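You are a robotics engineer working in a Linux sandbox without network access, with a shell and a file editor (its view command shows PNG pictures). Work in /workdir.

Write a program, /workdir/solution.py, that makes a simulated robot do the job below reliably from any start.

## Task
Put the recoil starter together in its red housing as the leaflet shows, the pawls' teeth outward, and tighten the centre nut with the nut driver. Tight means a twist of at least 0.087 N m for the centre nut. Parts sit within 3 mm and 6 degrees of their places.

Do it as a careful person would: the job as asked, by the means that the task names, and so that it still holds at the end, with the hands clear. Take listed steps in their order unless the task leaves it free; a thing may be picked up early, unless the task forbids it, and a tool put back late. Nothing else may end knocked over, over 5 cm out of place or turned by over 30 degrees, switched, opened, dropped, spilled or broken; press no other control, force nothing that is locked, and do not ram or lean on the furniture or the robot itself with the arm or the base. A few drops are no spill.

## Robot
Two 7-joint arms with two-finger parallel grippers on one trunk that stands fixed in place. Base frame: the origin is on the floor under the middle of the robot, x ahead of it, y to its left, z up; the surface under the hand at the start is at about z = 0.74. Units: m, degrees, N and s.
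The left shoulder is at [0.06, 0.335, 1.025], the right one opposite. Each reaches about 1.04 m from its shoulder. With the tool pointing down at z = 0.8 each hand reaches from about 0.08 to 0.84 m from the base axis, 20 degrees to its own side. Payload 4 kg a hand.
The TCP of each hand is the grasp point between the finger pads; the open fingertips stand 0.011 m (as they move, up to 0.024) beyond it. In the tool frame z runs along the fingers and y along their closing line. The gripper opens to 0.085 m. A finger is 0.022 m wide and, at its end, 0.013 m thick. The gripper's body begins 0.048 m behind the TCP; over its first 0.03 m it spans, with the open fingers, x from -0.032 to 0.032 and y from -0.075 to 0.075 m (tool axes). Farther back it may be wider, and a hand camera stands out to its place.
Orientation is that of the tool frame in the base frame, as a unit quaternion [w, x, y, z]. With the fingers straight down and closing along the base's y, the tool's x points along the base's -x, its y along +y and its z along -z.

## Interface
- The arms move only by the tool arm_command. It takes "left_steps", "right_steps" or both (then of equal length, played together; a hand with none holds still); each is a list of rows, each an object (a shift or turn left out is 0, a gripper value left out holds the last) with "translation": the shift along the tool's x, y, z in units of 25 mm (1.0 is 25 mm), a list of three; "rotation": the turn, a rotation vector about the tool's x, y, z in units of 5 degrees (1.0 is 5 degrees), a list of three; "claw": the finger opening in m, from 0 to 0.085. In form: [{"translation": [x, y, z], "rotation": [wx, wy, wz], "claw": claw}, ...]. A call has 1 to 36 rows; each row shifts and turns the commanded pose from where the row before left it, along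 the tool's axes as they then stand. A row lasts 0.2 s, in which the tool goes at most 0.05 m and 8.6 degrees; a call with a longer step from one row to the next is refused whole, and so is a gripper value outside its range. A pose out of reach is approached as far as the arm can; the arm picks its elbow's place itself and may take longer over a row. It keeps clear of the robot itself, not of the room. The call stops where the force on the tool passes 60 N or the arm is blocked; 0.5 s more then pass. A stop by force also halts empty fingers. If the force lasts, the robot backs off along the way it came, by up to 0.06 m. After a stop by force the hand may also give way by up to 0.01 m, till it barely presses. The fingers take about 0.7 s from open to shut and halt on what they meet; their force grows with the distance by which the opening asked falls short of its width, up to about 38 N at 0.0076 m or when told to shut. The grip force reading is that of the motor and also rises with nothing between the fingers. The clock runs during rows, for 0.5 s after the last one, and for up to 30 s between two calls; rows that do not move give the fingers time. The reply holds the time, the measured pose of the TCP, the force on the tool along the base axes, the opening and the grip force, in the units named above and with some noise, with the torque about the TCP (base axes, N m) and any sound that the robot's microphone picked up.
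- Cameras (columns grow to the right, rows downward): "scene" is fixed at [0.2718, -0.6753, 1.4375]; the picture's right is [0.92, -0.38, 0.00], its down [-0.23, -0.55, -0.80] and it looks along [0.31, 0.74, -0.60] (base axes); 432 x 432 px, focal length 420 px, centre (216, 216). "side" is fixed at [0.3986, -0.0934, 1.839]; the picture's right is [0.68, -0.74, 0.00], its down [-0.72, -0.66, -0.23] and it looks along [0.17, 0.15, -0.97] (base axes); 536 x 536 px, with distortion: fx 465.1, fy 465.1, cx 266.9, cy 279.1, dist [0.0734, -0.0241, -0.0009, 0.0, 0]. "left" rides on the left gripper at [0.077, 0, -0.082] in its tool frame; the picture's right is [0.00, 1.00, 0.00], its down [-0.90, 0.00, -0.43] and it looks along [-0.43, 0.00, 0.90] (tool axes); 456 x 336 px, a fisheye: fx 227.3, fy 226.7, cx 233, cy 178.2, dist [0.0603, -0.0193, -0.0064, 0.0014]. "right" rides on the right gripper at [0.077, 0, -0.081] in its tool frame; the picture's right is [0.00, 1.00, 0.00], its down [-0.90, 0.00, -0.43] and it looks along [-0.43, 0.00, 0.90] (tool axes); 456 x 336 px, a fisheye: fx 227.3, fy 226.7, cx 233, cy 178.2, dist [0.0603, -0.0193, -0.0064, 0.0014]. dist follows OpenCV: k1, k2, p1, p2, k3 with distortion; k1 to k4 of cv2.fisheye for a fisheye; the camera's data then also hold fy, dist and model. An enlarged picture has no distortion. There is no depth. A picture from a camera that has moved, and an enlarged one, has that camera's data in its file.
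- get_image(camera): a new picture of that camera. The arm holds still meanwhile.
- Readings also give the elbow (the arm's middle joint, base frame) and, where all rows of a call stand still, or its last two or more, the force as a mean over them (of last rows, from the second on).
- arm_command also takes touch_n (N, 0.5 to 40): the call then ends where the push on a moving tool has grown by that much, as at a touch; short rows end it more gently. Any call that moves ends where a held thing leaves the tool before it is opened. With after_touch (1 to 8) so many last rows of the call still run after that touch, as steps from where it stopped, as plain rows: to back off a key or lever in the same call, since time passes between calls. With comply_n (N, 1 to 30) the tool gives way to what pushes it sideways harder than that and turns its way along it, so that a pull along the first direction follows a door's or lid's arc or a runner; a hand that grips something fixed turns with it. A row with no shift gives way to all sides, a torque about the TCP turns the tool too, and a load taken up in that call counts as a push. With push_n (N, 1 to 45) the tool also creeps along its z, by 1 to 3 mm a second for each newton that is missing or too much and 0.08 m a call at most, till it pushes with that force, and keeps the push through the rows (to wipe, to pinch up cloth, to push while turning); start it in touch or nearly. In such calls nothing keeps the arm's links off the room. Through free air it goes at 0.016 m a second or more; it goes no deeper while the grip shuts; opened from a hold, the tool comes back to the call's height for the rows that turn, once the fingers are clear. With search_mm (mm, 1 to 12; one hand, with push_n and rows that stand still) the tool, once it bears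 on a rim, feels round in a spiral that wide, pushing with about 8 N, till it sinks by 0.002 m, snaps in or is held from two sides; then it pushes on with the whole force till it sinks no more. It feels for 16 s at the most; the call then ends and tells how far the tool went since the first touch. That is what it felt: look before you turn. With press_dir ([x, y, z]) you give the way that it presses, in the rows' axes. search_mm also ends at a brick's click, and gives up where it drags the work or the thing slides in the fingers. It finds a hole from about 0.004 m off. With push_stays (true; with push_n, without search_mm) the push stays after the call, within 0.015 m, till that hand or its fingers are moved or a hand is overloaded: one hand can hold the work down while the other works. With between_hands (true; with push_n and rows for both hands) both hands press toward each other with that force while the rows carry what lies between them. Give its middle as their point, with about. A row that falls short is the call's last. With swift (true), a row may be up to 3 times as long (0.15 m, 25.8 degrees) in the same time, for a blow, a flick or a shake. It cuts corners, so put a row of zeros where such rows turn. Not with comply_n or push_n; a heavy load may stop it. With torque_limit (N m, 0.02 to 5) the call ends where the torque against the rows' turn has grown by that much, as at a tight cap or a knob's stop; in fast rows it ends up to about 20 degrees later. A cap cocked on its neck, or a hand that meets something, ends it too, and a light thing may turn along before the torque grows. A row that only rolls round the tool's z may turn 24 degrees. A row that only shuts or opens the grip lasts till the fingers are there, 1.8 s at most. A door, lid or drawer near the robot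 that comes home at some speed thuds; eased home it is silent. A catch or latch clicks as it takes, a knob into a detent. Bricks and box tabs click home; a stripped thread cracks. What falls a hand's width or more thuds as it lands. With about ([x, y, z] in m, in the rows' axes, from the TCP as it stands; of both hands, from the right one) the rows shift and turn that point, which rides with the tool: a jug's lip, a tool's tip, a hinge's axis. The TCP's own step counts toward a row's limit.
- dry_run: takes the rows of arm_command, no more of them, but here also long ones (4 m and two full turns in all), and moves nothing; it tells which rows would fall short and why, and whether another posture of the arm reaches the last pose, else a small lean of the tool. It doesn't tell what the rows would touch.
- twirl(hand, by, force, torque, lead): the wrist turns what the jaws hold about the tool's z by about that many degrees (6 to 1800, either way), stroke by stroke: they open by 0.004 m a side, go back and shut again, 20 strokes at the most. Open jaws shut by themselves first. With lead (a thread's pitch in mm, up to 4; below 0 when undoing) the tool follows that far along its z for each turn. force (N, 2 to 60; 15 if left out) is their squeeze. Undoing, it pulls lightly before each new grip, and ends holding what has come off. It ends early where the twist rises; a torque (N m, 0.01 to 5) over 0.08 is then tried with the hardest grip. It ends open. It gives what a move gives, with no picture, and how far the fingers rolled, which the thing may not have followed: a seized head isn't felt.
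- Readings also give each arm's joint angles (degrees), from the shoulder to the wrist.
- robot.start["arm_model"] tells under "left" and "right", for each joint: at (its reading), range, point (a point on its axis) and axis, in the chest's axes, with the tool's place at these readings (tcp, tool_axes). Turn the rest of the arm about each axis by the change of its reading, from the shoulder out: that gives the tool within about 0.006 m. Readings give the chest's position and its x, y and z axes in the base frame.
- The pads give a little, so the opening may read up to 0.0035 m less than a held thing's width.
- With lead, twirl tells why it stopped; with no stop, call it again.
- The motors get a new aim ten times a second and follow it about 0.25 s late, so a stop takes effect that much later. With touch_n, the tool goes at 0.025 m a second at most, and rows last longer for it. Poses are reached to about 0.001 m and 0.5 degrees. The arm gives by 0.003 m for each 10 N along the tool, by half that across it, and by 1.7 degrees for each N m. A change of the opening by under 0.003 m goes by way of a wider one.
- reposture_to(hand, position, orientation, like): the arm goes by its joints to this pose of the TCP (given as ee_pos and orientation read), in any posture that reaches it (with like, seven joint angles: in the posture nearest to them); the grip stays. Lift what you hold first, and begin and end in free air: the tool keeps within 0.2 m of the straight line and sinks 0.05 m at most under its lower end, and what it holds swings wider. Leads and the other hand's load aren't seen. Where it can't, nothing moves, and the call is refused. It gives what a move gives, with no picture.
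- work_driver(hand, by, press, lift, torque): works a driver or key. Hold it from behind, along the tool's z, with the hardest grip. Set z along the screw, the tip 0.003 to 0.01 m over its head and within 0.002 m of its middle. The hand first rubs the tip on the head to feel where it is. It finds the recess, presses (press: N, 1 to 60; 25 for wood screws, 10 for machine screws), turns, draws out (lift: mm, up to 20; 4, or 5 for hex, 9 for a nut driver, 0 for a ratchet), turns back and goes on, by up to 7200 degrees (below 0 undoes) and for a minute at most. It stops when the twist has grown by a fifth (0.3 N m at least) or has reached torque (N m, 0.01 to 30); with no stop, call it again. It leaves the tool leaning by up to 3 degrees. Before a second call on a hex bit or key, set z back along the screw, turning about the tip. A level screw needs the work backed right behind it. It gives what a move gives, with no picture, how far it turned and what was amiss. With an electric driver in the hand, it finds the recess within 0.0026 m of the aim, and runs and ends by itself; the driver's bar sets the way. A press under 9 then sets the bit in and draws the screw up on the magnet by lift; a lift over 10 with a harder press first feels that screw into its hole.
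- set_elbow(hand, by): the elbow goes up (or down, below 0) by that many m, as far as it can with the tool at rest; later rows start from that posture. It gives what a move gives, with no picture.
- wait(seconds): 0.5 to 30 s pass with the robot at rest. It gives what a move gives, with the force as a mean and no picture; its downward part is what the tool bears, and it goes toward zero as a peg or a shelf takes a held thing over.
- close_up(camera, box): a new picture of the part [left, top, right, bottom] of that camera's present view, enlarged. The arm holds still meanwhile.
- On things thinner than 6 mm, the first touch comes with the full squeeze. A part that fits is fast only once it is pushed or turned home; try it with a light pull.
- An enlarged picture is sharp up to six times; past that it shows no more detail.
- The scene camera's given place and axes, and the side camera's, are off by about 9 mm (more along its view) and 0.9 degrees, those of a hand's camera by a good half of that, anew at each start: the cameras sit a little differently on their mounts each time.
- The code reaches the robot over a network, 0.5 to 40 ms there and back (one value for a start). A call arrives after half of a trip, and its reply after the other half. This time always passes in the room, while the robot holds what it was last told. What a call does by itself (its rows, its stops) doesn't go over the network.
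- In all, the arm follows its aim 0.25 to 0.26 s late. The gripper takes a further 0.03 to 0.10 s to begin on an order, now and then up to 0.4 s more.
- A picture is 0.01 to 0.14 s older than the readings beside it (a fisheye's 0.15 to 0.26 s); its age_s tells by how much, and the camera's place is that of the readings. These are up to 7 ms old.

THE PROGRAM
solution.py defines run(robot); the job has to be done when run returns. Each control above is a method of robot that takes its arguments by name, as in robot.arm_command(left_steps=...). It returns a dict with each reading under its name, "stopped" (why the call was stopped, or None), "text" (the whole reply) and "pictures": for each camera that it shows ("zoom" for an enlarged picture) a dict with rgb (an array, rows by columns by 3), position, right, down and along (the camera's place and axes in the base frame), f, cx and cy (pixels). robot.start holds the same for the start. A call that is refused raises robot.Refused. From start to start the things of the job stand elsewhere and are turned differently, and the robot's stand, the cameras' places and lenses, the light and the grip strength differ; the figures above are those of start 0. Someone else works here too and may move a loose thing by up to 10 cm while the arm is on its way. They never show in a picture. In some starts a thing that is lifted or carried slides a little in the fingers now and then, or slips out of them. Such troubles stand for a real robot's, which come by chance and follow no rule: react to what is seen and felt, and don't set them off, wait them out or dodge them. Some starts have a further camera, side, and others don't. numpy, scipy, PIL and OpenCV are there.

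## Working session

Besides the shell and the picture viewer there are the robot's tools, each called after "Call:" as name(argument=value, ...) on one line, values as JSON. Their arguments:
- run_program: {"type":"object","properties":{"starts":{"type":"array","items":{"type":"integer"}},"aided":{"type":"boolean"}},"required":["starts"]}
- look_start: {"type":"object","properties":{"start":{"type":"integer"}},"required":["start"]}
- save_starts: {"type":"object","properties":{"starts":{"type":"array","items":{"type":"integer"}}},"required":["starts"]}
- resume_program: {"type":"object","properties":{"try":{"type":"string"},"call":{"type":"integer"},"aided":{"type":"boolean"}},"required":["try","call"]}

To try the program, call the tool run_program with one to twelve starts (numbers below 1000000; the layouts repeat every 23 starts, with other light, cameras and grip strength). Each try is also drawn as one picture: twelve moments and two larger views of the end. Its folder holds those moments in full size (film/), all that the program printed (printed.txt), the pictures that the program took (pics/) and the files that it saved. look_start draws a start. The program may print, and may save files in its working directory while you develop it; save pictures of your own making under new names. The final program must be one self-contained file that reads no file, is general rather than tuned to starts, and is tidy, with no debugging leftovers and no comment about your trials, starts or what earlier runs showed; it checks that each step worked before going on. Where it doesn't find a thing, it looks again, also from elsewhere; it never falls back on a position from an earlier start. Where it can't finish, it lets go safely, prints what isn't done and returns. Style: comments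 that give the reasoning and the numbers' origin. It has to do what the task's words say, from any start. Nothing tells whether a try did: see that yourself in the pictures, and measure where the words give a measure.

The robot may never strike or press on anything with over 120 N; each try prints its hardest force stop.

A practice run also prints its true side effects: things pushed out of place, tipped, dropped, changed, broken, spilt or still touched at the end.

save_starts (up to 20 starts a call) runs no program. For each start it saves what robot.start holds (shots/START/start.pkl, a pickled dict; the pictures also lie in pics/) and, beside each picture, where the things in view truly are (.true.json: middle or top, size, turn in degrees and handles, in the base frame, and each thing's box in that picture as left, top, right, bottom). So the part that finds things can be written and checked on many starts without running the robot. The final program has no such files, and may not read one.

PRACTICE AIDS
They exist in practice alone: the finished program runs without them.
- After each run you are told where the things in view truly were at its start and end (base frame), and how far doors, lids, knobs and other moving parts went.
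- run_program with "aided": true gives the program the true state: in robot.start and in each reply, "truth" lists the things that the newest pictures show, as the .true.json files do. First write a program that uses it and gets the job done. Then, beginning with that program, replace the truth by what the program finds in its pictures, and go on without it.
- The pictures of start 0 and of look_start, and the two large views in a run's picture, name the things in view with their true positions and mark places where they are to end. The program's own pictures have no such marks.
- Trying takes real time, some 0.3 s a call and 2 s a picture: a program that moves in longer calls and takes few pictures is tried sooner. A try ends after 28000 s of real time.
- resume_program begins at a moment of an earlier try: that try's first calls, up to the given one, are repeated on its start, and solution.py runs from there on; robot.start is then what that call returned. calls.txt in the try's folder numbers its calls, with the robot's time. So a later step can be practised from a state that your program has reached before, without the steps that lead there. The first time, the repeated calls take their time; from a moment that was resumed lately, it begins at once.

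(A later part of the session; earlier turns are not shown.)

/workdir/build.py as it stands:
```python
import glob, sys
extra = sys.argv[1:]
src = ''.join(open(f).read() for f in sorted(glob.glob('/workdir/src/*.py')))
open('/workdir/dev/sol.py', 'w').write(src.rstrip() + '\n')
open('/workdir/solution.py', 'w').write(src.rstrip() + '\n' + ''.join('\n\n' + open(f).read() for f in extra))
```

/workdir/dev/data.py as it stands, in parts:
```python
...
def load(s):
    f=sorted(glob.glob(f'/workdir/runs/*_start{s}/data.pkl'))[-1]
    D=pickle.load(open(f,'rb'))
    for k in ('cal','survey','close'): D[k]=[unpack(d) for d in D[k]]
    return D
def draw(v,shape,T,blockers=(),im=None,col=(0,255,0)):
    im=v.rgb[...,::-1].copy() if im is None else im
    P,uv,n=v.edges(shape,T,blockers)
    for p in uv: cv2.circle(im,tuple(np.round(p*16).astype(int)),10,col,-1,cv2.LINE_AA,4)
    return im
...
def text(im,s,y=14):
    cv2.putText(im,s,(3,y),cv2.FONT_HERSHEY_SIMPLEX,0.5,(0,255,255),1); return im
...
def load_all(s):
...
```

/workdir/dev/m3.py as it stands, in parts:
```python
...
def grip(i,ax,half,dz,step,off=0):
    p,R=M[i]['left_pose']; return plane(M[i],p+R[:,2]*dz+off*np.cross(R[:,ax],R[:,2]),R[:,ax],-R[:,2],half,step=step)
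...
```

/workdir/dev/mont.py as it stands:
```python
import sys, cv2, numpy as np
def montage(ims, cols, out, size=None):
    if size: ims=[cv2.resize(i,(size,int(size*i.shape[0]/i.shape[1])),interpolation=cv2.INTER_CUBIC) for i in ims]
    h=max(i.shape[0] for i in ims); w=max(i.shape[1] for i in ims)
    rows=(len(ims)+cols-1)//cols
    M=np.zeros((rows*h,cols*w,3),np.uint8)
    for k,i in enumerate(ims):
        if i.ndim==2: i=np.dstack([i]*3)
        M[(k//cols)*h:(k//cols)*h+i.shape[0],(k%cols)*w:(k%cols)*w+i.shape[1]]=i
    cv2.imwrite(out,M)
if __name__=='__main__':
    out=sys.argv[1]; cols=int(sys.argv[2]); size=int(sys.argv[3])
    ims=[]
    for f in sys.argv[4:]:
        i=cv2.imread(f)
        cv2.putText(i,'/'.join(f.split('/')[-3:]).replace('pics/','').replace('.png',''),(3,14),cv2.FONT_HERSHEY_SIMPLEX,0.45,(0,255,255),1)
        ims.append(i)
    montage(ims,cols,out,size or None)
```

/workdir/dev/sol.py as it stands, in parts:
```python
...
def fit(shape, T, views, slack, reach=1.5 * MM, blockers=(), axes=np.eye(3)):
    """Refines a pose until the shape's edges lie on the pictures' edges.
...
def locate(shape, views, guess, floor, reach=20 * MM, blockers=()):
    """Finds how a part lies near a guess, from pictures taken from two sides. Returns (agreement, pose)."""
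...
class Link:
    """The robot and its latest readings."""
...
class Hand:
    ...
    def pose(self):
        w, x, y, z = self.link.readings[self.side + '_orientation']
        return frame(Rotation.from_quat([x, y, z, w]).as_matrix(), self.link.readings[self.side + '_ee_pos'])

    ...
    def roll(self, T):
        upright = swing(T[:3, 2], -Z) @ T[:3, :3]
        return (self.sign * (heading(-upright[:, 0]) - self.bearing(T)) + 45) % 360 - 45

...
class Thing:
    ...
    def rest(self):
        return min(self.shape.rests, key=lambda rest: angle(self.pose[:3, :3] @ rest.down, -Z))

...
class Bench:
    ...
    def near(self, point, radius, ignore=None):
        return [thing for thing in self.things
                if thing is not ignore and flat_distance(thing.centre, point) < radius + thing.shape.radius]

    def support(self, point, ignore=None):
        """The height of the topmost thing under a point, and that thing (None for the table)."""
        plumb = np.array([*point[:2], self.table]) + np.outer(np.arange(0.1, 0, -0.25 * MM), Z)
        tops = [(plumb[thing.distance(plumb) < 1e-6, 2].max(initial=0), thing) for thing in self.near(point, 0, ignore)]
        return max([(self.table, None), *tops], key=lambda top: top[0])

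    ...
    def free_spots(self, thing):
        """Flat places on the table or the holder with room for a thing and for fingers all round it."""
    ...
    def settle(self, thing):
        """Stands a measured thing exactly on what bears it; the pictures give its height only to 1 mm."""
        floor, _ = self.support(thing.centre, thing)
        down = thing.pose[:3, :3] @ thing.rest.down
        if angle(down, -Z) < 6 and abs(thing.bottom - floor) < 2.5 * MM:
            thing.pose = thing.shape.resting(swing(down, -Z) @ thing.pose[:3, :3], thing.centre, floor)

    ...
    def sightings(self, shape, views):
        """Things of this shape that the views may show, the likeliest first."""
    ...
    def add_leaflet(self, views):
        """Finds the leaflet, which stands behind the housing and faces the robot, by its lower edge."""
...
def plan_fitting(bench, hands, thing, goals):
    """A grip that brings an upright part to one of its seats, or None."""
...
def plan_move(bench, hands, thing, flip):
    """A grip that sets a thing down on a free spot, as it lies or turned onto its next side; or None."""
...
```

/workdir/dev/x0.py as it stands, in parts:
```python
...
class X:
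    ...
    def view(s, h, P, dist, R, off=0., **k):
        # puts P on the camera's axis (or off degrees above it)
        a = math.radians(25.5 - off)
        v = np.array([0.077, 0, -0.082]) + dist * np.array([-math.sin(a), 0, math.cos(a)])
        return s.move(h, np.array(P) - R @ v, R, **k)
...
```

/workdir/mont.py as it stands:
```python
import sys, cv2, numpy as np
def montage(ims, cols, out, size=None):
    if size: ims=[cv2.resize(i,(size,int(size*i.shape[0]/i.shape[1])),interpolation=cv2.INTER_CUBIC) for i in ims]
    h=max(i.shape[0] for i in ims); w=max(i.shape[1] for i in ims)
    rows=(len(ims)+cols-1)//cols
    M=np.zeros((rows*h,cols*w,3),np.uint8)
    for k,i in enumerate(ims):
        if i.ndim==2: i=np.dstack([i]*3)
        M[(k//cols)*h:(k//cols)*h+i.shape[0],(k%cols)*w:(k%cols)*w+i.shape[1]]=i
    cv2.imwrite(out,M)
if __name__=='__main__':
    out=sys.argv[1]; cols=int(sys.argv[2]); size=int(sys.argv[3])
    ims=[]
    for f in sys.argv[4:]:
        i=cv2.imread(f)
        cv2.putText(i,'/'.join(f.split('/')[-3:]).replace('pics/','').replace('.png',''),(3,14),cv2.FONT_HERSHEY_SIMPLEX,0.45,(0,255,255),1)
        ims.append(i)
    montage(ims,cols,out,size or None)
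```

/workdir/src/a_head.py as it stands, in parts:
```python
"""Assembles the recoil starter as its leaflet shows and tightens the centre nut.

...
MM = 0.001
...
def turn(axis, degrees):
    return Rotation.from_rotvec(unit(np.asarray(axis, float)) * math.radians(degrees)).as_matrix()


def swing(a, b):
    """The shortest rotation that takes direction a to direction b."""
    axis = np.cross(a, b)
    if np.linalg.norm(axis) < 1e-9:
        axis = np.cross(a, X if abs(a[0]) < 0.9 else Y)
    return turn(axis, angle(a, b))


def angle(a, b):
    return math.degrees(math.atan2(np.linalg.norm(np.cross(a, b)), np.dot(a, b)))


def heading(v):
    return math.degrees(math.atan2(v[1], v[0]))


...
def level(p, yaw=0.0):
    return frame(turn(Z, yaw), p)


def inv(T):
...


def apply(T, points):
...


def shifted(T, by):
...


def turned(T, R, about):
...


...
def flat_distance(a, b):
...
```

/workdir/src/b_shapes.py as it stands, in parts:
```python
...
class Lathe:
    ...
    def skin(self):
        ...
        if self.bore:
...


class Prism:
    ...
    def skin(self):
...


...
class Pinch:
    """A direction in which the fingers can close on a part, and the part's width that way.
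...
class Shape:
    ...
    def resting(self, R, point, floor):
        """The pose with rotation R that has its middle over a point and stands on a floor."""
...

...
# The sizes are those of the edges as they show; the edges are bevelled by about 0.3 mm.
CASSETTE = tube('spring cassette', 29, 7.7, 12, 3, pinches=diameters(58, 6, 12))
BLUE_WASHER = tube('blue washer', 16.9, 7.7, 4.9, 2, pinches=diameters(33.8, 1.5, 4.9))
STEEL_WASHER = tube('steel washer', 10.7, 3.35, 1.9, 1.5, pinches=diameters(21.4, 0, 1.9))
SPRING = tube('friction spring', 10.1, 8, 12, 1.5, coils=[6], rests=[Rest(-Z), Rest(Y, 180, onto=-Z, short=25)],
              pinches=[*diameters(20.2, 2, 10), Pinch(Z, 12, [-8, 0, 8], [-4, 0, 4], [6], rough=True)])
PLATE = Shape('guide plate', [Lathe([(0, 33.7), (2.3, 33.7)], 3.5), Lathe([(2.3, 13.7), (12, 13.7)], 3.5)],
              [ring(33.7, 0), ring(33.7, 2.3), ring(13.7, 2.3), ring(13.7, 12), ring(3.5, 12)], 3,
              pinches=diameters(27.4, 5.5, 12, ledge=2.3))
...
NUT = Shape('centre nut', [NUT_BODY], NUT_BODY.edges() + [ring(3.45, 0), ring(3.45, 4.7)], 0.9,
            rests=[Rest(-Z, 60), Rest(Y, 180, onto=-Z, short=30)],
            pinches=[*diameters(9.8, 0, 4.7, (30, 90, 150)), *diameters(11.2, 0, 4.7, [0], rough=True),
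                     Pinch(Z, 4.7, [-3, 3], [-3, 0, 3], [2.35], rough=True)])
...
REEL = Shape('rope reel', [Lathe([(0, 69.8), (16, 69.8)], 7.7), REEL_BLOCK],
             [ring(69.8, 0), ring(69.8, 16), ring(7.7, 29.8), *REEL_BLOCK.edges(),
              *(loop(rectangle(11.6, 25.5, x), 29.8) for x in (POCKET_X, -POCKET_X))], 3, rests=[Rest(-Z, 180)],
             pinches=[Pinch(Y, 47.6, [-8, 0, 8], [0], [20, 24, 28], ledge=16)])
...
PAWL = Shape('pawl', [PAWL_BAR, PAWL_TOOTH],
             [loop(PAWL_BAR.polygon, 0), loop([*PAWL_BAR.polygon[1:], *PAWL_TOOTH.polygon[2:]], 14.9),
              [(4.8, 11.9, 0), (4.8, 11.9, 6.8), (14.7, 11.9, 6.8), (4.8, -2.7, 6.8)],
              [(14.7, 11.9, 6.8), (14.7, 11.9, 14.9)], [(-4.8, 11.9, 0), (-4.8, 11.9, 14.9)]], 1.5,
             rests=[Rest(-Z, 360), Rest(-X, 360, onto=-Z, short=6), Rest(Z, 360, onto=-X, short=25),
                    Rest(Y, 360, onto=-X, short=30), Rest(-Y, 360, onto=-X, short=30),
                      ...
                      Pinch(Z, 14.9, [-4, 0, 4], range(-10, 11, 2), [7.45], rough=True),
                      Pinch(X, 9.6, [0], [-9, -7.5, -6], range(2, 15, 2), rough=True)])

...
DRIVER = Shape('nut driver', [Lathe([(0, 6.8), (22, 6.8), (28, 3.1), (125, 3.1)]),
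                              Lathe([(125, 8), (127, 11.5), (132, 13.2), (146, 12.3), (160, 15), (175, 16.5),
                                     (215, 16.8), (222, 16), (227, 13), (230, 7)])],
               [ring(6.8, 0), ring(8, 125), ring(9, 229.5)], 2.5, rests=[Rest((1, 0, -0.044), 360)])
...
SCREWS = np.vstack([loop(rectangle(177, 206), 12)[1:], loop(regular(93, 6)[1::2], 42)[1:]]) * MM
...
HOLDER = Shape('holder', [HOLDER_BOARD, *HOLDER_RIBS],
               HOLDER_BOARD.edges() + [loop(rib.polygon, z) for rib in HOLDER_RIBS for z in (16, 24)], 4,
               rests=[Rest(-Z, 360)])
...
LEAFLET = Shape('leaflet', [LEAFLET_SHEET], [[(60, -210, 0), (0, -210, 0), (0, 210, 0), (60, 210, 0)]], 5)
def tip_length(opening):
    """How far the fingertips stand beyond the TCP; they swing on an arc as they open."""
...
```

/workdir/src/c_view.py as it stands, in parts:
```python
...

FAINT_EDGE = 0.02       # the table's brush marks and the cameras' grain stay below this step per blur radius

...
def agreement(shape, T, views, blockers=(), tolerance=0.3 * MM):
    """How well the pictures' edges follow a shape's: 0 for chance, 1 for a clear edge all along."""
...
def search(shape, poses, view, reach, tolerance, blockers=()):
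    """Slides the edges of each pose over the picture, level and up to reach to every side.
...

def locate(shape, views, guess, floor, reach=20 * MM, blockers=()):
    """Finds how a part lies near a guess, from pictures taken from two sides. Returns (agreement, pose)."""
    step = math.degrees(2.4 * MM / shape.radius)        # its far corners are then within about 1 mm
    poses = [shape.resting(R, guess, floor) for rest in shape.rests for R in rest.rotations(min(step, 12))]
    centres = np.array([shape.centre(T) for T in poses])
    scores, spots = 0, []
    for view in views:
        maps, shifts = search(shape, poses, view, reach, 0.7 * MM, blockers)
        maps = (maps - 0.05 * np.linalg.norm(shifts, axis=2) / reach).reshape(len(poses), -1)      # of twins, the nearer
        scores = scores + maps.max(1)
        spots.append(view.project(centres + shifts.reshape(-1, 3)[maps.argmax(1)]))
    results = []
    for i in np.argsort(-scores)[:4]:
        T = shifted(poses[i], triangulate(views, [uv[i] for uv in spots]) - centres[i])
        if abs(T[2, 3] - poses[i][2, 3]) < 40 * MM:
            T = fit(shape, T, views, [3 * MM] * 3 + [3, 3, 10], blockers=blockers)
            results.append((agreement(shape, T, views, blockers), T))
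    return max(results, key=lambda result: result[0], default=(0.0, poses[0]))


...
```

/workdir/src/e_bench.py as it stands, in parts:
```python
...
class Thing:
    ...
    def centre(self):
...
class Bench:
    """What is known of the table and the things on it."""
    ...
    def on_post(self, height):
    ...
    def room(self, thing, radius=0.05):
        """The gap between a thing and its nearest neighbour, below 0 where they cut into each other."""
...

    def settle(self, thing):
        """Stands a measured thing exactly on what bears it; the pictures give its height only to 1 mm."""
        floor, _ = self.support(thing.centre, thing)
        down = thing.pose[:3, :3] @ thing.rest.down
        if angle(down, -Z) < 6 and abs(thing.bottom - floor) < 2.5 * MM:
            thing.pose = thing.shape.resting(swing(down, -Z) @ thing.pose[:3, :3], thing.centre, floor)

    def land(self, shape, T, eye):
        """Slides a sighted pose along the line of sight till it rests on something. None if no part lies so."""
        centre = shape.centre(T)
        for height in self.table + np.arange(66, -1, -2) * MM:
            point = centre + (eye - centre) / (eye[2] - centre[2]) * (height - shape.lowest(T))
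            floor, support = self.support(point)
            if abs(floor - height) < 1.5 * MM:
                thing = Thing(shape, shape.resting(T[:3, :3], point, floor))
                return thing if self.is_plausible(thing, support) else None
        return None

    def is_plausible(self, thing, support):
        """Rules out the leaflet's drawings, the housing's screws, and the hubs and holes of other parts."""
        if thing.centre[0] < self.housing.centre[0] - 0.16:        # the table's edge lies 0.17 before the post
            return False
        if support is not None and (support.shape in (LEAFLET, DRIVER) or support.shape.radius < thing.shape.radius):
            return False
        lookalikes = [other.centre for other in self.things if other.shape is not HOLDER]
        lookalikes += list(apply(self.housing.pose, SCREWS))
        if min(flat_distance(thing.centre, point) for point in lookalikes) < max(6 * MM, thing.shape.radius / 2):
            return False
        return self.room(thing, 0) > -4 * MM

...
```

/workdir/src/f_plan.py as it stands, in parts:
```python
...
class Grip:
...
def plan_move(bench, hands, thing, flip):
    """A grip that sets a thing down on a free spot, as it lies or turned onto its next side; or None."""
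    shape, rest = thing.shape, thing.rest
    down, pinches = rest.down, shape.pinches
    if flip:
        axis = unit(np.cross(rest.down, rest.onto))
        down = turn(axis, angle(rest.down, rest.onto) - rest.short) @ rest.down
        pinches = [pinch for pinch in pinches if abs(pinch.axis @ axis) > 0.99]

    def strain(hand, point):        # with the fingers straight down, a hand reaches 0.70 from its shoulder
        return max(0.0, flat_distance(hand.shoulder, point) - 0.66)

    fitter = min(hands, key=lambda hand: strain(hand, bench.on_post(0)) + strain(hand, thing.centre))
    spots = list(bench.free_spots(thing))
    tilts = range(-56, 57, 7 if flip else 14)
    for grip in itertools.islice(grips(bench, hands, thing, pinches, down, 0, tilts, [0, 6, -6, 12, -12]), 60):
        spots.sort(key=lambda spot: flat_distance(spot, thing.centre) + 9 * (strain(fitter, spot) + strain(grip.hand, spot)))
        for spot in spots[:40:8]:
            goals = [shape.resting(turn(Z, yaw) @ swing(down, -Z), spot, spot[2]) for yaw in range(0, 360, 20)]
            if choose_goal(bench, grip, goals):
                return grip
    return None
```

```bash
cd /workdir/dev && cat > mk.py <<'EOF'
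from data import *
import time; cv2.setNumThreads(1)
NAMES={'holder':HOLDER,'reel':REEL,'plate':PLATE,'cassette':CASSETTE,'blue':BLUE_WASHER,'steel':STEEL_WASHER,'pawl':PAWL,'friction':SPRING,'centre nut':NUT,'driver':DRIVER}
for s in [int(a) for a in sys.argv[1:]]:
  D=load_all(s); B=D['bench']; B.add_leaflet(D['wide']); out='S%d'%s; t0=time.time()
  for name,shape in NAMES.items():
    for t in D['truth']:
      if name not in t['name']: continue
      V=[v for v in D['close'] if np.allclose(v.d['centre'],t['centre'])]
      if shape in (HOLDER,DRIVER):
        f=B.sightings(shape,D['wide'])[0]; f.pose=fit(shape,f.pose,D['survey'],[4*MM,4*MM,MM,.3,.3,5],reach=4*MM); B.settle(f); B.things.append(f); continue
      g=np.array(t['centre'])+[.003,-.003,0]
      a,T=locate(shape,V,g,B.support(g)[0],12*MM,[(o.shape,o.pose) for o in B.near(g,.04) if o.shape is not HOLDER])
      f=Thing(shape,T); z=f.bottom; tilt=angle(T[:3,:3]@f.rest.down,-Z); B.settle(f); B.things.append(f)
      out+=' | %s %.2f r%d t%.0f dz%.1f%s'%(name[:4],a,shape.rests.index(f.rest),tilt,(z-B.support(f.centre,f)[0])*1e3,'' if flat_distance(f.centre,t['centre'])<.0025 else ' !!%.1f'%(1e3*flat_distance(f.centre,t['centre'])))
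  print(out,round(time.time()-t0))
  pickle.dump([(f.shape.name,f.pose) for f in B.things],open(f'bench{s}.pkl','wb'))
EOF
export OMP_NUM_THREADS=1 OPENBLAS_NUM_THREADS=1; (timeout 570 python3 -u mk.py 0 1 2 3 4 > /tmp/a.txt 2>&1 &  timeout 570 python3 -u mk.py 5 6 8 9 10 11 > /tmp/b.txt 2>&1; wait); cat /tmp/a.txt /tmp/b.txt
```

```text
S0 | reel 0.85 r0 t0 dz-0.6 | plat 0.95 r0 t1 dz-1.1 | cass 0.83 r0 t2 dz-2.5 | blue 0.94 r0 t0 dz-0.1 | stee 0.95 r0 t1 dz-0.9 | pawl 0.88 r0 t0 dz-1.1 | pawl 0.83 r0 t1 dz-0.6 | fric 0.80 r0 t5 dz-1.4 | cent 0.76 r0 t1 dz-1.2 32
S1 | reel 0.87 r0 t0 dz-0.6 | plat 0.96 r0 t1 dz-1.4 | cass 0.90 r0 t1 dz-1.0 | blue 0.94 r0 t1 dz8.5 | stee 0.94 r0 t2 dz7.8 | pawl 0.90 r0 t2 dz-0.7 | pawl 0.89 r0 t1 dz-0.2 | fric 0.91 r0 t1 dz-0.0 | cent 0.72 r0 t1 dz-0.4 30
S2 | reel 0.84 r0 t0 dz-1.0 | plat 0.95 r0 t1 dz-1.2 | cass 0.89 r0 t1 dz-0.5 | blue 0.90 r0 t1 dz-0.6 | stee 0.94 r0 t2 dz-0.4 | pawl 0.92 r0 t1 dz-0.5 | pawl 0.81 r0 t3 dz-0.3 | fric 0.88 r0 t3 dz-0.5 | cent 0.71 r0 t2 dz-1.5 31
S3 | reel 0.89 r0 t0 dz-0.5 | plat 0.95 r0 t0 dz-0.5 | cass 0.79 r0 t3 dz-0.0 | blue 0.95 r0 t0 dz0.2 | stee 0.94 r0 t2 dz-0.9 | pawl 0.89 r0 t1 dz0.6 | pawl 0.83 r0 t1 dz0.0 | fric 0.77 r0 t1 dz2.0 | cent 0.69 r0 t2 dz0.1 31
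S4 | reel 0.86 r0 t0 dz-0.8 | plat 0.89 r0 t1 dz-0.5 | cass 0.92 r0 t1 dz0.0 | blue 0.94 r0 t1 dz2.1 | stee 0.95 r0 t1 dz1.3 | pawl 0.83 r5 t0 dz-1.1 | pawl 0.85 r0 t1 dz-0.7 | fric 0.90 r0 t6 dz0.5 | cent 0.73 r0 t3 dz0.6 30
S5 | reel 0.88 r0 t0 dz-0.6 | plat 0.96 r0 t1 dz-1.2 | cass 0.88 r0 t3 dz-2.3 | blue 0.95 r0 t0 dz4.2 | stee 0.95 r0 t2 dz2.7 | pawl 0.90 r0 t1 dz0.6 | pawl 0.89 r0 t1 dz-0.2 | fric 0.92 r0 t1 dz0.2 | cent 0.75 r0 t1 dz-1.1 33
S6 | reel 0.84 r0 t0 dz-1.0 | plat 0.96 r0 t1 dz-0.2 | cass 0.91 r0 t1 dz-1.2 | blue 0.90 r0 t2 dz9.9 | stee 0.96 r0 t2 dz9.1 | pawl 0.83 r0 t2 dz0.4 | pawl 0.77 r0 t2 dz-0.1 | fric 0.74 r1 t1 dz-0.0 | cent 0.63 r0 t1 dz-1.7 32
S8 | reel 0.84 r0 t1 dz-1.1 | plat 0.88 r0 t1 dz-2.2 | cass 0.90 r0 t2 dz-2.3 | blue 0.91 r0 t1 dz2.4 | stee 0.95 r0 t1 dz1.1 | pawl 0.77 r1 t4 dz-3.9 | pawl 0.87 r0 t1 dz0.9 | fric 0.90 r0 t1 dz0.3 | cent 0.72 r0 t2 dz1.1 28
S9 | reel 0.90 r0 t0 dz-1.0 | plat 0.96 r0 t1 dz-0.9 | cass 0.91 r0 t1 dz-0.3 | blue 0.94 r0 t0 dz2.6 | stee 0.95 r0 t3 dz2.4 | pawl 0.84 r0 t0 dz0.1 | pawl 0.85 r3 t1 dz-0.0 | fric 0.76 r0 t1 dz0.1 | cent 0.75 r0 t3 dz-1.0 29
S10 | reel 0.89 r0 t0 dz-0.9 | plat 0.94 r0 t0 dz-0.5 | cass 0.88 r0 t3 dz-2.8 | blue 0.93 r0 t1 dz-0.9 | stee 0.95 r0 t2 dz-0.8 | pawl 0.83 r0 t1 dz-0.5 | pawl 0.89 r0 t1 dz-1.4 | fric 0.84 r0 t1 dz-0.8 | cent 0.55 r1 t6 dz-0.2 28
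S11 | reel 0.86 r0 t0 dz-0.3 | plat 0.96 r0 t1 dz-0.5 | cass 0.93 r0 t0 dz-0.1 | blue 0.94 r0 t1 dz-0.9 | stee 0.95 r0 t2 dz-0.5 | pawl 0.80 r2 t1 dz-0.4 | pawl 0.90 r2 t1 dz-0.2 | fric 0.90 r0 t1 dz0.7 | cent 0.75 r0 t1 dz0.4 27
```

```bash
cd /workdir/dev && cat > pw.py <<'EOF'
from data import *
ims=[]
for s in (1,5,6,9):
  D=load_all(s); th=dict(pickle.load(open(f'bench{s}.pkl','rb'))); T=th['holder']
  t=[t for t in D['truth'] if 'holder' in t['name']][0]
  print(s,'table %.4f'%D['table'],T[:3,3]*1e3,heading(T[:3,0]),t['centre'],t['size'],t['yaw'],[apply(inv(T),th[n][:3,3])*1e3 for n in('blue washer','steel washer')])
  v=min(D['survey'],key=lambda v:flat_distance(v.target,th['steel washer'][:3,3]))
  ims.append(cv2.resize(draw(v,HOLDER,T),(300,300)))
cv2.imwrite('../v/a.png',np.hstack(ims))
EOF
python3 pw.py
```

```text
1 table 0.7408 [ 502.13 -137.83  740.13] -89.03779398029548 [0.503, -0.142, 0.752] [0.2, 0.18, 0.024] -89.0 [array([-55.42,  50.56,  24.72]), array([ 4.54, 50.72, 24.23])]
5 table 0.7408 [ 500.4  -195.98  737.09] -89.92503977180534 [0.5, -0.196, 0.752] [0.2, 0.18, 0.024] -90.0 [array([-59.44,  49.91,  28.04]), array([ 0.36, 50.21, 27.03])]
6 table 0.7405 [ 476.46 -272.23  737.68] -82.7230623173226 [0.477, -0.279, 0.752] [0.2, 0.18, 0.024] -83.0 [array([-52.91,  49.7 ,  26.11]), array([ 7.18, 49.77, 25.36])]
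9 table 0.7407 [ 488.78 -166.66  738.18] -86.5391351662027 [0.489, -0.169, 0.752] [0.2, 0.18, 0.024] -87.0 [array([-57.38,  50.12,  26.61]), array([ 2.82, 49.52, 23.97])]
```

View /workdir/v/a.png

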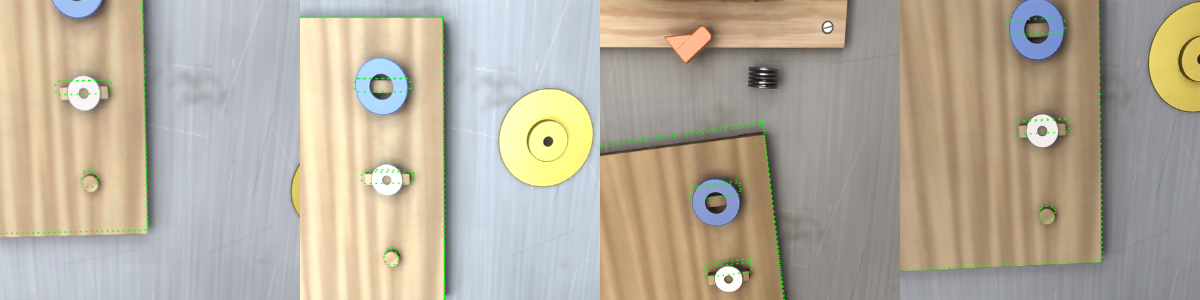

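```bash
cd /workdir && python3 - <<'EOF'
s=open('src/c_view.py').read()
a=s.index('def locate(')
s=s[:a]+'''def refine(shape, T, views, reach, twist, blockers=()):
    """Refines the pose of a thing whose height is known, and which may be off by reach and by twist degrees."""
    step = math.degrees(1.5 * MM / shape.radius)
    poses = [turned(T, turn(Z, k * step), shape.centre(T)) for k in range(-int(twist / step), int(twist / step) + 1)]
    searches = [search(shape, poses, view, reach, 0.9 * MM, blockers) for view in views]
    shifts = searches[0][1]
    total = sum(maps for maps, _ in searches) - 0.05 * np.linalg.norm(shifts, axis=2) / reach
    k, i, j = np.unravel_index(total.argmax(), total.shape)
    return fit(shape, shifted(poses[k], shifts[i, j]), views, LYING, blockers=blockers)


'''+s[a:]
s=s.replace('''FAINT_EDGE = 0.02 ''','''LYING = [2 * MM, 2 * MM, 0.02 * MM, 0.03, 0.03, 5]        # the slack of a thing that lies on a known level
FAINT_EDGE = 0.02 ''')
open('src/c_view.py','w').write(s)
s=open('src/e_bench.py').read()
a=s.index('    def settle'); b=s.index('    def land')
s=s[:a]+'''    def blockers(self, point, ignore=None):
        """What may hide the edges of a part that lies at a point."""
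        return [(thing.shape, thing.pose) for thing in self.near(point, 0.04, ignore)
                if thing.shape not in (HOLDER, LEAFLET)]

    def identify(self, shape, views, guess, reach):
        """Looks for a part near a guess in a pair of close views. Returns (agreement, thing)."""
        blockers = self.blockers(guess)
        score, T = locate(shape, views, guess, self.support(guess)[0], reach, blockers)
        thing = Thing(shape, T)
        floor, support = self.support(thing.centre)
        down = T[:3, :3] @ thing.rest.down
        # Two views give the height only to a millimetre or two, so it is taken from what bears the part.
        if angle(down, -Z) < 10 and abs(thing.bottom - floor) < 5 * MM:
            sight = np.mean([view.eye for view in views], axis=0) - thing.centre
            point = thing.centre + sight / sight[2] * (floor - thing.bottom)
            T = fit(shape, shape.resting(swing(down, -Z) @ T[:3, :3], point, floor), views, LYING, blockers=blockers)
            if agreement(shape, T, views, blockers) > 0.8 * score:
                thing.pose = T
        return score * (thing.bottom > floor - 3 * MM and self.is_plausible(thing, support)), thing

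'''+s[b:]
open('src/e_bench.py','w').write(s)
EOF
python3 build.py; cd dev; cat > mk.py <<'EOF'
from data import *
import time; cv2.setNumThreads(1)
NAMES={'holder':HOLDER,'reel':REEL,'plate':PLATE,'cassette':CASSETTE,'blue':BLUE_WASHER,'steel':STEEL_WASHER,'pawl':PAWL,'friction':SPRING,'centre nut':NUT,'driver':DRIVER}
for s in [int(a) for a in sys.argv[1:]]:
  D=load_all(s); B=D['bench']; B.table-=.0007; B.housing.pose[2,3]-=.0007; B.add_leaflet(D['wide']); out='S%d %.4f'%(s,B.table); t0=time.time()
  for name,shape in NAMES.items():
    for t in D['truth']:
      if name not in t['name']: continue
      V=[v for v in D['close'] if np.allclose(v.d['centre'],t['centre'])]
      if shape in (HOLDER,DRIVER):
        f=B.sightings(shape,D['wide'])[0]; V=[v for v in D['survey'] if flat_distance(v.target,f.centre)<shape.radius+v.radius]
        f.pose=refine(shape,f.pose,V,12*MM,5); a=agreement(shape,f.pose,V)*len(V)
      else:
        g=np.array(t['centre'])+[.003,-.003,0]
        a,f=B.identify(shape,V,g,12*MM)
      B.things.append(f)
      out+=' | %s %.2f %.1f%s'%(name[:4],a,1e3*flat_distance(f.centre,t['centre']),'' if abs(f.bottom-B.support(f.centre,f)[0])<.0004 else ' dz%.1f'%((f.bottom-B.support(f.centre,f)[0])*1e3))
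  print(out,round(time.time()-t0))
  pickle.dump([(f.shape.name,f.pose) for f in B.things],open(f'bench{s}.pkl','wb'))
EOF
export OMP_NUM_THREADS=1 OPENBLAS_NUM_THREADS=1; (timeout 570 python3 -u mk.py 0 1 2 3 4 > /tmp/a.txt 2>&1 &  timeout 570 python3 -u mk.py 5 6 8 9 10 11 > /tmp/b.txt 2>&1; wait); cat /tmp/a.txt /tmp/b.txt
```

```text
S0 0.7393 | hold 3.04 0.1 | reel 0.85 0.6 | plat 0.95 0.5 | cass 0.83 0.9 | blue 0.94 0.3 | stee 0.95 0.6 | pawl 0.88 0.5 | pawl 0.00 0.6 | fric 0.84 0.2 | cent 0.76 0.3 | driv 2.32 2.5 35
S1 0.7394 | hold 3.01 1.2 | reel 0.87 0.4 | plat 0.96 0.5 | cass 0.89 0.6 | blue 0.94 0.8 | stee 0.94 0.6 | pawl 0.90 0.9 | pawl 0.89 0.5 | fric 0.91 0.2 | cent 0.72 0.3 | driv 2.56 2.1 36
S2 0.7392 | hold 4.78 0.3 | reel 0.84 0.7 | plat 0.95 0.3 | cass 0.89 0.1 | blue 0.90 0.7 | stee 0.94 0.4 | pawl 0.92 0.5 | pawl 0.81 0.9 | fric 0.89 0.2 | cent 0.71 0.1 | driv 1.25 2.3 32
S3 0.7394 | hold 3.82 0.4 | reel 0.89 0.3 | plat 0.95 0.6 | cass 0.79 0.9 | blue 0.95 0.5 | stee 0.94 0.8 | pawl 0.89 0.4 | pawl 0.83 0.9 | fric 0.77 1.6 | cent 0.69 0.6 | driv 1.81 1.9 26
S4 0.7394 | hold 3.52 0.8 | reel 0.86 0.6 | plat 0.89 0.6 | cass 0.92 0.3 | blue 0.94 0.7 | stee 0.95 0.8 | pawl 0.83 0.2 | pawl 0.85 0.7 | fric 0.90 0.2 | cent 0.73 0.2 | driv 2.05 2.1 27
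S5 0.7394 | hold 4.79 0.8 | reel 0.88 0.3 | plat 0.96 0.0 | cass 0.90 0.9 | blue 0.94 0.8 | stee 0.95 1.0 | pawl 0.90 0.7 | pawl 0.89 0.5 | fric 0.92 0.5 | cent 0.75 0.5 | driv 2.56 1.4 36
S6 0.7391 | hold 2.95 1.3 | reel 0.84 0.1 | plat 0.96 0.4 | cass 0.91 0.4 | blue 0.89 0.6 | stee 0.96 0.7 | pawl 0.83 0.2 | pawl 0.77 0.5 | fric 0.74 0.2 | cent 0.64 1.1 | driv 1.77 1.2 37
S8 0.7397 | hold 4.30 0.3 | reel 0.84 0.5 | plat 0.89 0.7 | cass 0.91 0.4 | blue 0.91 0.8 | stee 0.95 0.2 | pawl 0.77 0.6 | pawl 0.87 0.2 | fric 0.90 0.4 | cent 0.72 0.7 | driv 1.16 3.8 28
S9 0.7393 | hold 4.69 0.9 | reel 0.90 0.3 | plat 0.96 0.6 | cass 0.91 0.2 | blue 0.94 0.6 | stee 0.95 0.1 | pawl 0.84 0.3 | pawl 0.85 0.6 | fric 0.76 0.5 | cent 0.75 0.3 | driv 1.35 1.9 24
S10 0.7397 | hold 4.60 0.7 | reel 0.89 0.8 | plat 0.94 0.3 | cass 0.88 0.5 | blue 0.93 0.5 | stee 0.95 0.1 | pawl 0.83 0.5 | pawl 0.89 0.3 | fric 0.84 0.2 | cent 0.55 0.8 | driv 2.44 1.0 25
S11 0.7393 | hold 4.71 0.6 | reel 0.86 0.4 | plat 0.96 0.1 | cass 0.93 0.5 | blue 0.94 1.1 | stee 0.95 0.3 | pawl 0.80 0.6 | pawl 0.90 0.1 | fric 0.90 0.2 | cent 0.75 0.5 | driv 2.24 2.4 26
```

```bash
cd /workdir && python3 - <<'EOF'
s=open('src/e_bench.py').read()
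old=s[s.index("        lookalikes = [other.centre"):s.index("        return self.room(thing, 0)")]
s=s.replace(old,'''        if any(flat_distance(thing.centre, other.centre) < max(6 * MM, thing.shape.radius / 2)
               for other in self.things if other.shape is not HOLDER):
            return False
        if thing.shape is not PAWL and any(flat_distance(thing.centre, screw) < 3.5 * MM
                                           for screw in apply(self.housing.pose, SCREWS)):
            return False
''')
open('src/e_bench.py','w').write(s)
EOF
python3 build.py; cd dev; sed -i 's/B.table-=.0007; B.housing.pose\[2,3\]-=.0007; //' mk.py
cat > pl.py <<'EOF'
from data import *
import time, types; cv2.setNumThreads(1)
SH={v.name:v for v in list(globals().values()) if isinstance(v,Shape)}
def make(s):
    start=pickle.load(open(f'/workdir/shots/{s}/start.pkl','rb'))
    link=Link(types.SimpleNamespace(start=start)); hands=[Hand(link,'left'),Hand(link,'right')]
    L=pickle.load(open(f'bench{s}.pkl','rb')); B=Bench(L[0][1]); B.things+=[Thing(SH[n],T) for n,T in L[1:]]
    return B,hands
def desc(g):
    if g is None: return 'NONE'
    rel=g.goal@inv(g.hold); tip=apply(g.tool,Z*tip_length(g.width))[2]-g.thing.bottom
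    return '%s w%.0f r%.0f>%.0f t%.0f>%.0f tip%.1f u%.0f drop%.1f p%.0f'%(g.hand.side[0],g.width*1e3,g.hand.roll(g.tool),g.hand.roll(rel),angle(g.tool[:3,2],-Z),angle(rel[:3,2],-Z),tip*1e3,apply(g.hold,g.thing.shape.middle)[0]*1e3,g.drop*1e3,g.play*1e3)
SEATS=[(CASSETTE,16),(BLUE_WASHER,28),(REEL,33),(PAWL,0),(PAWL,1),(SPRING,63),(PLATE,75),(STEEL_WASHER,87),(NUT,96)]
if __name__=='__main__':
 for s in [int(a) for a in sys.argv[1:]]:
  B,hands=make(s); print('START',s)
  def move(t,flip):
    t0=time.time(); g=plan_move(B,hands,t,flip); print('   move',t.shape.name,flip,desc(g),g and g.goal[:2,3],round(time.time()-t0))
    if g:
      t.pose=g.goal; r=t.rest if not flip else next(r for r in t.shape.rests if np.allclose(r.down,old.onto))
      t.pose=t.shape.resting(swing(t.pose[:3,:3]@r.down,-Z)@t.pose[:3,:3],t.centre,t.bottom)
    return g
  for t in B.things[1:]:
    old=t.rest
    if flat_distance(t.centre,B.on_post(0))<.08: move(t,old.onto is not None)
  for shape,h in SEATS:
    t=next(t for t in B.things if t.shape is shape and not t.seated)
    if shape is PAWL:
      reel=next(t for t in B.things if t.shape is REEL); goals=[reel.pose@level([0,0,0],180*k)@level([.027,0,.023]) for k in (0,1)]
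      goals=[g for g in goals if all(flat_distance(g[:3,3],o.centre)>.01 for o in B.things if o.seated)]
    else: goals=[level(B.on_post(h),y) for y in ((90,270) if shape is REEL else range(0,360,10))]
    for k in range(5):
      old=t.rest
      if old.onto is not None:
        if not move(t,True) and not move(t,False): break
        continue
      t0=time.time(); g=plan_fitting(B,hands,t,goals); print('  ',shape.name,desc(g),round(time.time()-t0))
      if g: t.pose=g.goal; t.seated=True; break
      if not move(t,False): break
EOF
export OMP_NUM_THREADS=1 OPENBLAS_NUM_THREADS=1; (timeout 280 python3 -u mk.py 0 1 2 3 4 > /tmp/a.txt 2>&1 &  timeout 280 python3 -u mk.py 5 6 8 9 10 11 > /tmp/b.txt 2>&1; wait); (timeout 280 python3 -u pl.py 0 4 > /tmp/a.txt 2>&1 &  timeout 280 python3 -u pl.py 10 11 > /tmp/b.txt 2>&1; wait); cat /tmp/a.txt /tmp/b.txt
```

```text
START 0
   spring cassette l w58 r41>43 t8>8 tip4.0 u0 drop11.0 p4 2
   blue washer r w34 r53>58 t0>0 tip0.0 u0 drop0.6 p4 1
   rope reel l w48 r130>120 t0>0 tip18.0 u-0 drop0.0 p4 0
   pawl l w24 r83>123 t0>0 tip7.5 u1 drop0.1 p2 0
   pawl l w24 r69>118 t0>0 tip7.5 u-5 drop0.1 p4 0
   friction spring r w20 r65>98 t0>0 tip0.8 u0 drop0.0 p4 1
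   guide plate r w27 r58>58 t0>0 tip3.4 u0 drop0.0 p4 1
   steel washer r w21 r28>28 t0>0 tip-1.6 u0 drop1.9 p4 1
   centre nut NONE 0
   move centre nut False r w10 r56>63 t14>14 tip3.3 u8 drop0.0 p4 [ 0.69 -0.14] 0
   centre nut r w10 r57>58 t0>0 tip0.7 u0 drop0.0 p4 0
START 4
   move pawl False l w10 r153>149 t14>14 tip3.6 u-13 drop0.0 p4 [0.56 0.31] 1
   spring cassette l w58 r59>60 t0>0 tip4.0 u0 drop11.0 p4 2
   blue washer l w34 r57>60 t0>0 tip0.0 u0 drop0.6 p4 1
   rope reel l w48 r176>110 t0>0 tip18.0 u0 drop0.0 p4 0
   move pawl True NONE None 0
   move pawl False l w15 r132>137 t28>28 tip6.0 u-2 drop0.0 p4 [ 0.55 -0.09] 0
   move pawl True r w15 r81>83 t35>51 tip7.2 u-3 drop0.0 p4 [ 0.55 -0.09] 0
   move pawl True r w15 r44>38 t28>32 tip8.4 u-4 drop0.0 p4 [ 0.55 -0.1 ] 0
   move pawl True l w24 r109>116 t49>35 tip9.1 u-0 drop0.0 p4 [ 0.56 -0.09] 0
   pawl l w24 r100>113 t0>0 tip7.5 u5 drop0.1 p4 0
   pawl l w24 r63>108 t0>0 tip7.5 u-5 drop0.1 p4 0
   friction spring r w20 r160>144 t0>0 tip0.8 u6 drop0.0 p4 1
   guide plate r w27 r58>58 t8>8 tip4.8 u0 drop0.0 p4 1
   steel washer r w21 r20>25 t0>0 tip-1.6 u-0 drop1.9 p4 1
   centre nut l w10 r73>70 t0>0 tip0.8 u0 drop0.0 p4 0
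START 10
   move pawl False l w24 r138>194 t57>56 tip14.6 u-11 drop0.0 p2 [0.63 0.26] 6
   spring cassette l w58 r57>55 t0>0 tip4.0 u0 drop11.0 p4 2
   blue washer r w34 r60>61 t0>0 tip0.0 u0 drop0.6 p4 1
   rope reel l w48 r56>115 t0>0 tip18.0 u0 drop0.0 p4 0
   pawl l w24 r188>113 t0>0 tip7.5 u-5 drop0.1 p4 0
   pawl r w24 r30>130 t0>0 tip7.5 u-5 drop0.1 p4 0
   friction spring r w20 r168>160 t8>8 tip2.4 u-0 drop0.0 p4 0
   guide plate r w27 r64>65 t8>8 tip4.8 u0 drop0.0 p4 1
   steel washer r w21 r34>31 t0>0 tip-1.6 u0 drop1.9 p4 1
   move centre nut True l w11 r125>93 t9>47 tip3.8 u8 drop0.0 p2 [ 0.53 -0.08] 1
   centre nut l w10 r41>45 t0>0 tip0.8 u-0 drop0.0 p4 0
START 11
   spring cassette l w58 r63>65 t0>0 tip4.0 u0 drop11.0 p4 2
   blue washer l w34 r61>65 t0>0 tip0.0 u0 drop0.6 p4 1
   rope reel l w48 r103>115 t0>0 tip18.0 u0 drop0.0 p4 0
   move pawl True l w24 r42>44 t21>44 tip6.1 u-3 drop0.0 p4 [ 0.47 -0.15] 0
   move pawl True r w24 r32>77 t35>49 tip7.4 u-1 drop3.9 p4 [ 0.48 -0.15] 0
   pawl l w24 r29>118 t0>0 tip7.5 u5 drop0.1 p4 0
   move pawl True l w24 r10>73 t35>30 tip7.2 u4 drop0.0 p4 [ 0.51 -0.13] 0
   move pawl True l w24 r108>111 t49>35 tip9.1 u0 drop0.0 p4 [ 0.5  -0.14] 0
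   pawl l w24 r127>113 t0>0 tip7.5 u-5 drop0.1 p4 0
   friction spring r w20 r66>101 t0>0 tip0.8 u0 drop0.0 p4 1
   guide plate r w27 r64>61 t0>0 tip3.4 u0 drop0.0 p4 1
   steel washer r w21 r10>11 t0>0 tip-1.6 u-0 drop1.9 p4 1
   centre nut l w10 r54>55 t0>0 tip0.8 u0 drop0.0 p4 0
```

```bash
cd /workdir/dev; export OMP_NUM_THREADS=1 OPENBLAS_NUM_THREADS=1; (timeout 280 python3 -u pl.py 1 2 3 5 > /tmp/a.txt 2>&1 &  timeout 280 python3 -u pl.py 6 8 9 > /tmp/b.txt 2>&1; wait); cat /tmp/a.txt /tmp/b.txt | grep -E "START|move|NONE|p2|Error"; cat > pw.py <<'EOF'
from pl import *
ims=[]
for s in (1,2,3,4,5,10):
  B,hands=make(s); im=np.full((260,260,3),255,np.uint8); c=B.on_post(0)
  for t in B.things:
    if flat_distance(t.centre,c)<.1:
      for p in t.skin():
        u,v=130-(p[1]-c[1])*1400,130-(p[0]-c[0])*1400
        cv2.circle(im,(int(u),int(v)),0,(200,200,200) if t is B.housing else (0,0,200),-1)
  ims.append(text(im,str(s)))
cv2.imwrite('../v/a.png',np.vstack([np.hstack(ims[:3]),np.hstack(ims[3:])]))
EOF
python3 pw.py
```

```text
START 1
   move pawl False NONE None 10
   pawl NONE 0
   move pawl False r w24 r159>163 t14>14 tip3.6 u-5 drop0.0 p4 [ 0.66 -0.06] 1
   pawl NONE 0
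   move pawl False NONE None 9
START 2
   move pawl False l w24 r79>74 t0>0 tip0.9 u3 drop0.0 p4 [0.7  0.18] 1
START 3
   move friction spring False l w20 r110>120 t0>0 tip0.8 u6 drop0.0 p4 [ 0.46 -0.16] 4
START 5
   move pawl False l w10 r31>38 t0>0 tip0.8 u-14 drop0.0 p4 [0.6  0.26] 1
   centre nut NONE 0
   move centre nut False NONE None 2
START 6
   move friction spring True l w20 r121>105 t21>44 tip7.3 u-0 drop0.9 p4 [ 0.43 -0.22] 0
START 8
   move pawl True NONE None 0
   move pawl False l w15 r131>132 t0>0 tip2.8 u-0 drop0.0 p4 [ 0.55 -0.11] 1
   move pawl True l w24 r62>67 t49>35 tip9.1 u0 drop0.0 p4 [ 0.54 -0.11] 0
   pawl NONE 0
   move pawl False r w10 r80>71 t0>0 tip0.8 u11 drop0.0 p4 [ 0.62 -0.31] 0
   pawl NONE 0
   move pawl False r w24 r162>162 t0>0 tip0.9 u5 drop0.0 p4 [ 0.62 -0.31] 0
   pawl NONE 0
   move pawl False r w24 r162>162 t0>0 tip0.9 u5 drop0.0 p4 [ 0.62 -0.31] 0
   pawl NONE 0
   move pawl False r w24 r162>162 t0>0 tip0.9 u5 drop0.0 p4 [ 0.62 -0.31] 0
   pawl NONE 0
   move pawl False r w24 r162>162 t0>0 tip0.9 u5 drop0.0 p4 [ 0.62 -0.31] 0
START 9
   move pawl True l w15 r188>259 t28>32 tip10.4 u-6 drop0.0 p2 [ 0.44 -0.19] 1
   move pawl True r w24 r44>87 t49>35 tip9.1 u-0 drop0.0 p4 [ 0.45 -0.2 ] 0
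```

View /workdir/v/a.png

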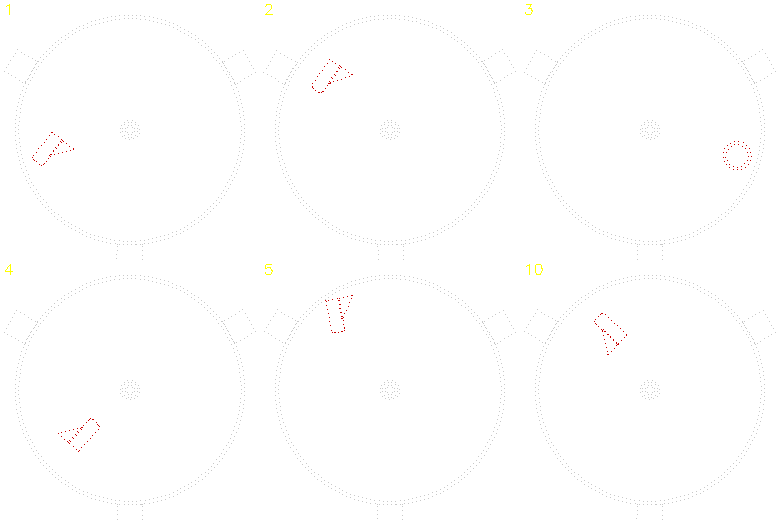

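```bash
cd /workdir && python3 - <<'EOF'
s=open('src/b_shapes.py').read()
s=s.replace('''                      Pinch(X, 9.6, [0], [-9, -7.5, -6], range(2, 15, 2), rough=True)])''','''                      Pinch(X, 9.6, [0], [-9, -7.5, -6], range(2, 15, 2), rough=True),
                      *(Pinch(turn(Z, -a) @ X, 19.5 * math.cos(math.radians(a)), [-4.8, 14.7], [11.9], range(8, 15),
                              rough=True) for a in (4, 14, 22))])        # from the corner to the tooth's tip''')
open('src/b_shapes.py','w').write(s)
s=open('src/f_plan.py').read()
a=s.index("    def strain("); b=s.index("    tilts = range(-56")
s=s[:a]+'''    def strain(hand, point):        # with the fingers straight down, a hand reaches 0.70 from its shoulder
        return max(0.0, flat_distance(hand.shoulder, point) - 0.67)

    def awkwardness(spot):
        fitting = min(strain(hand, spot) + 3 * strain(hand, bench.on_post(0)) for hand in hands)
        return flat_distance(spot, thing.centre) + 20 * (fitting + strain(grip.hand, spot))

    spots = list(bench.free_spots(thing))
'''+s[b:]
s=s.replace('''        spots.sort(key=lambda spot: flat_distance(spot, thing.centre) + 9 * (strain(fitter, spot) + strain(grip.hand, spot)))
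        for spot in spots[:40:8]:''','''        for spot in sorted(spots, key=awkwardness)[:40:8]:''')
open('src/f_plan.py','w').write(s)
EOF
python3 build.py; cd dev; export OMP_NUM_THREADS=1 OPENBLAS_NUM_THREADS=1; (timeout 280 python3 -u pl.py 1 2 10 > /tmp/a.txt 2>&1 &  timeout 280 python3 -u pl.py 4 8 5 > /tmp/b.txt 2>&1; wait); cat /tmp/a.txt /tmp/b.txt | grep -E "START|move|NONE|p2|Error"; python3 - <<'EOF'
from pl import *
for s in STARTS:
  B,h=make(s); print(s,B.on_post(0)[:2],[(t.shape.name[:4],((t.centre-B.on_post(0))*1e3).round().astype(int).tolist()) for t in B.things if t.shape in (NUT,SPRING,PAWL)])
EOF
```

```text
START 1
   move pawl False l w18 r140>138 t0>0 tip6.0 u-11 drop0.0 p4 [0.51 0.26] 1
   pawl NONE 0
   move pawl False l w18 r137>128 t14>14 tip5.4 u-12 drop0.0 p4 [ 0.5  -0.11] 1
START 2
   move pawl False l w24 r79>74 t0>0 tip0.9 u3 drop0.0 p4 [0.7  0.18] 2
START 10
   move pawl False l w19 r64>55 t0>0 tip6.0 u-12 drop0.0 p4 [0.63 0.26] 2
   friction spring r w20 r168>160 t8>8 tip2.4 u-0 drop0.0 p4 1
   move centre nut True l w11 r125>93 t9>47 tip3.8 u8 drop0.0 p2 [ 0.53 -0.08] 2
START 4
   move pawl False l w19 r141>138 t0>0 tip6.0 u12 drop0.0 p4 [0.56 0.31] 1
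   move pawl True NONE None 0
   move pawl False l w15 r132>137 t28>28 tip6.0 u-2 drop0.0 p4 [ 0.56 -0.1 ] 0
   move pawl True r w15 r80>81 t35>51 tip7.2 u-3 drop0.0 p4 [ 0.56 -0.1 ] 0
   move pawl True r w15 r43>36 t28>32 tip8.4 u-4 drop0.0 p4 [ 0.56 -0.11] 0
   move pawl True l w24 r110>97 t49>35 tip9.1 u-0 drop0.0 p4 [ 0.57 -0.1 ] 0
START 8
   move pawl True NONE None 1
   move pawl False l w15 r131>132 t0>0 tip2.8 u-0 drop0.0 p4 [ 0.55 -0.11] 1
   move pawl True l w24 r62>67 t49>35 tip9.1 u0 drop0.0 p4 [ 0.54 -0.11] 0
   pawl NONE 0
   move pawl False r w19 r87>78 t0>0 tip6.0 u-12 drop0.0 p4 [ 0.62 -0.31] 2
   pawl NONE 0
   move pawl False r w19 r78>78 t0>0 tip6.0 u-12 drop0.0 p4 [ 0.62 -0.31] 2
   pawl NONE 0
   move pawl False r w19 r78>78 t0>0 tip6.0 u-12 drop0.0 p4 [ 0.62 -0.31] 2
   pawl NONE 0
   move pawl False r w19 r78>78 t0>0 tip6.0 u-12 drop0.0 p4 [ 0.62 -0.31] 1
   pawl NONE 0
   move pawl False r w19 r78>78 t0>0 tip6.0 u-12 drop0.0 p4 [ 0.62 -0.31] 2
START 5
   move pawl False l w10 r31>38 t0>0 tip0.8 u-14 drop0.0 p4 [0.6  0.26] 2
   centre nut NONE 0
   move centre nut False NONE None 3
0 [0.56 0.05] [('pawl', [-7, -140, 7]), ('pawl', [-88, -95, 19]), ('fric', [167, -199, 6]), ('cent', [215, -176, 2])]
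1 [0.56 0.1 ] [('pawl', [157, -143, 7]), ('pawl', [-17, 55, 23]), ('fric', [-89, -51, 18]), ('cent', [-142, -48, 2])]
2 [0.56 0.05] [('pawl', [35, 42, 23]), ('pawl', [-121, -142, 7]), ('fric', [-116, -403, 6]), ('cent', [42, -131, 2])]
3 [ 0.55 -0.  ] [('pawl', [98, 75, 19]), ('pawl', [-129, -66, 7]), ('fric', [-19, -62, 22]), ('cent', [111, -101, 2])]
4 [0.55 0.15] [('pawl', [231, -203, 4]), ('pawl', [-28, 36, 23]), ('fric', [146, -263, 6]), ('cent', [-131, -344, 2])]
5 [0.56 0.1 ] [('pawl', [-115, -12, 7]), ('pawl', [54, 34, 23]), ('fric', [-86, -78, 18]), ('cent', [-153, -370, 2])]
6 [ 0.51 -0.  ] [('pawl', [54, 113, 19]), ('pawl', [0, -109, 19]), ('fric', [47, -133, 10]), ('cent', [67, -415, 2])]
8 [0.56 0.1 ] [('pawl', [25, -136, 10]), ('pawl', [71, -398, 7]), ('fric', [-107, -393, 6]), ('cent', [35, -304, 18])]
9 [0.5 0.1] [('pawl', [-51, 106, 19]), ('pawl', [-127, -357, 12]), ('fric', [71, -77, 18]), ('cent', [-134, -115, 2])]
10 [0.55 0.1 ] [('pawl', [40, 32, 23]), ('pawl', [131, -273, 7]), ('fric', [215, -188, 6]), ('cent', [-41, -203, 5])]
11 [0.56 0.1 ] [('pawl', [-151, -276, 7]), ('pawl', [179, -243, 7]), ('fric', [87, -367, 6]), ('cent', [-125, -107, 2])]
```

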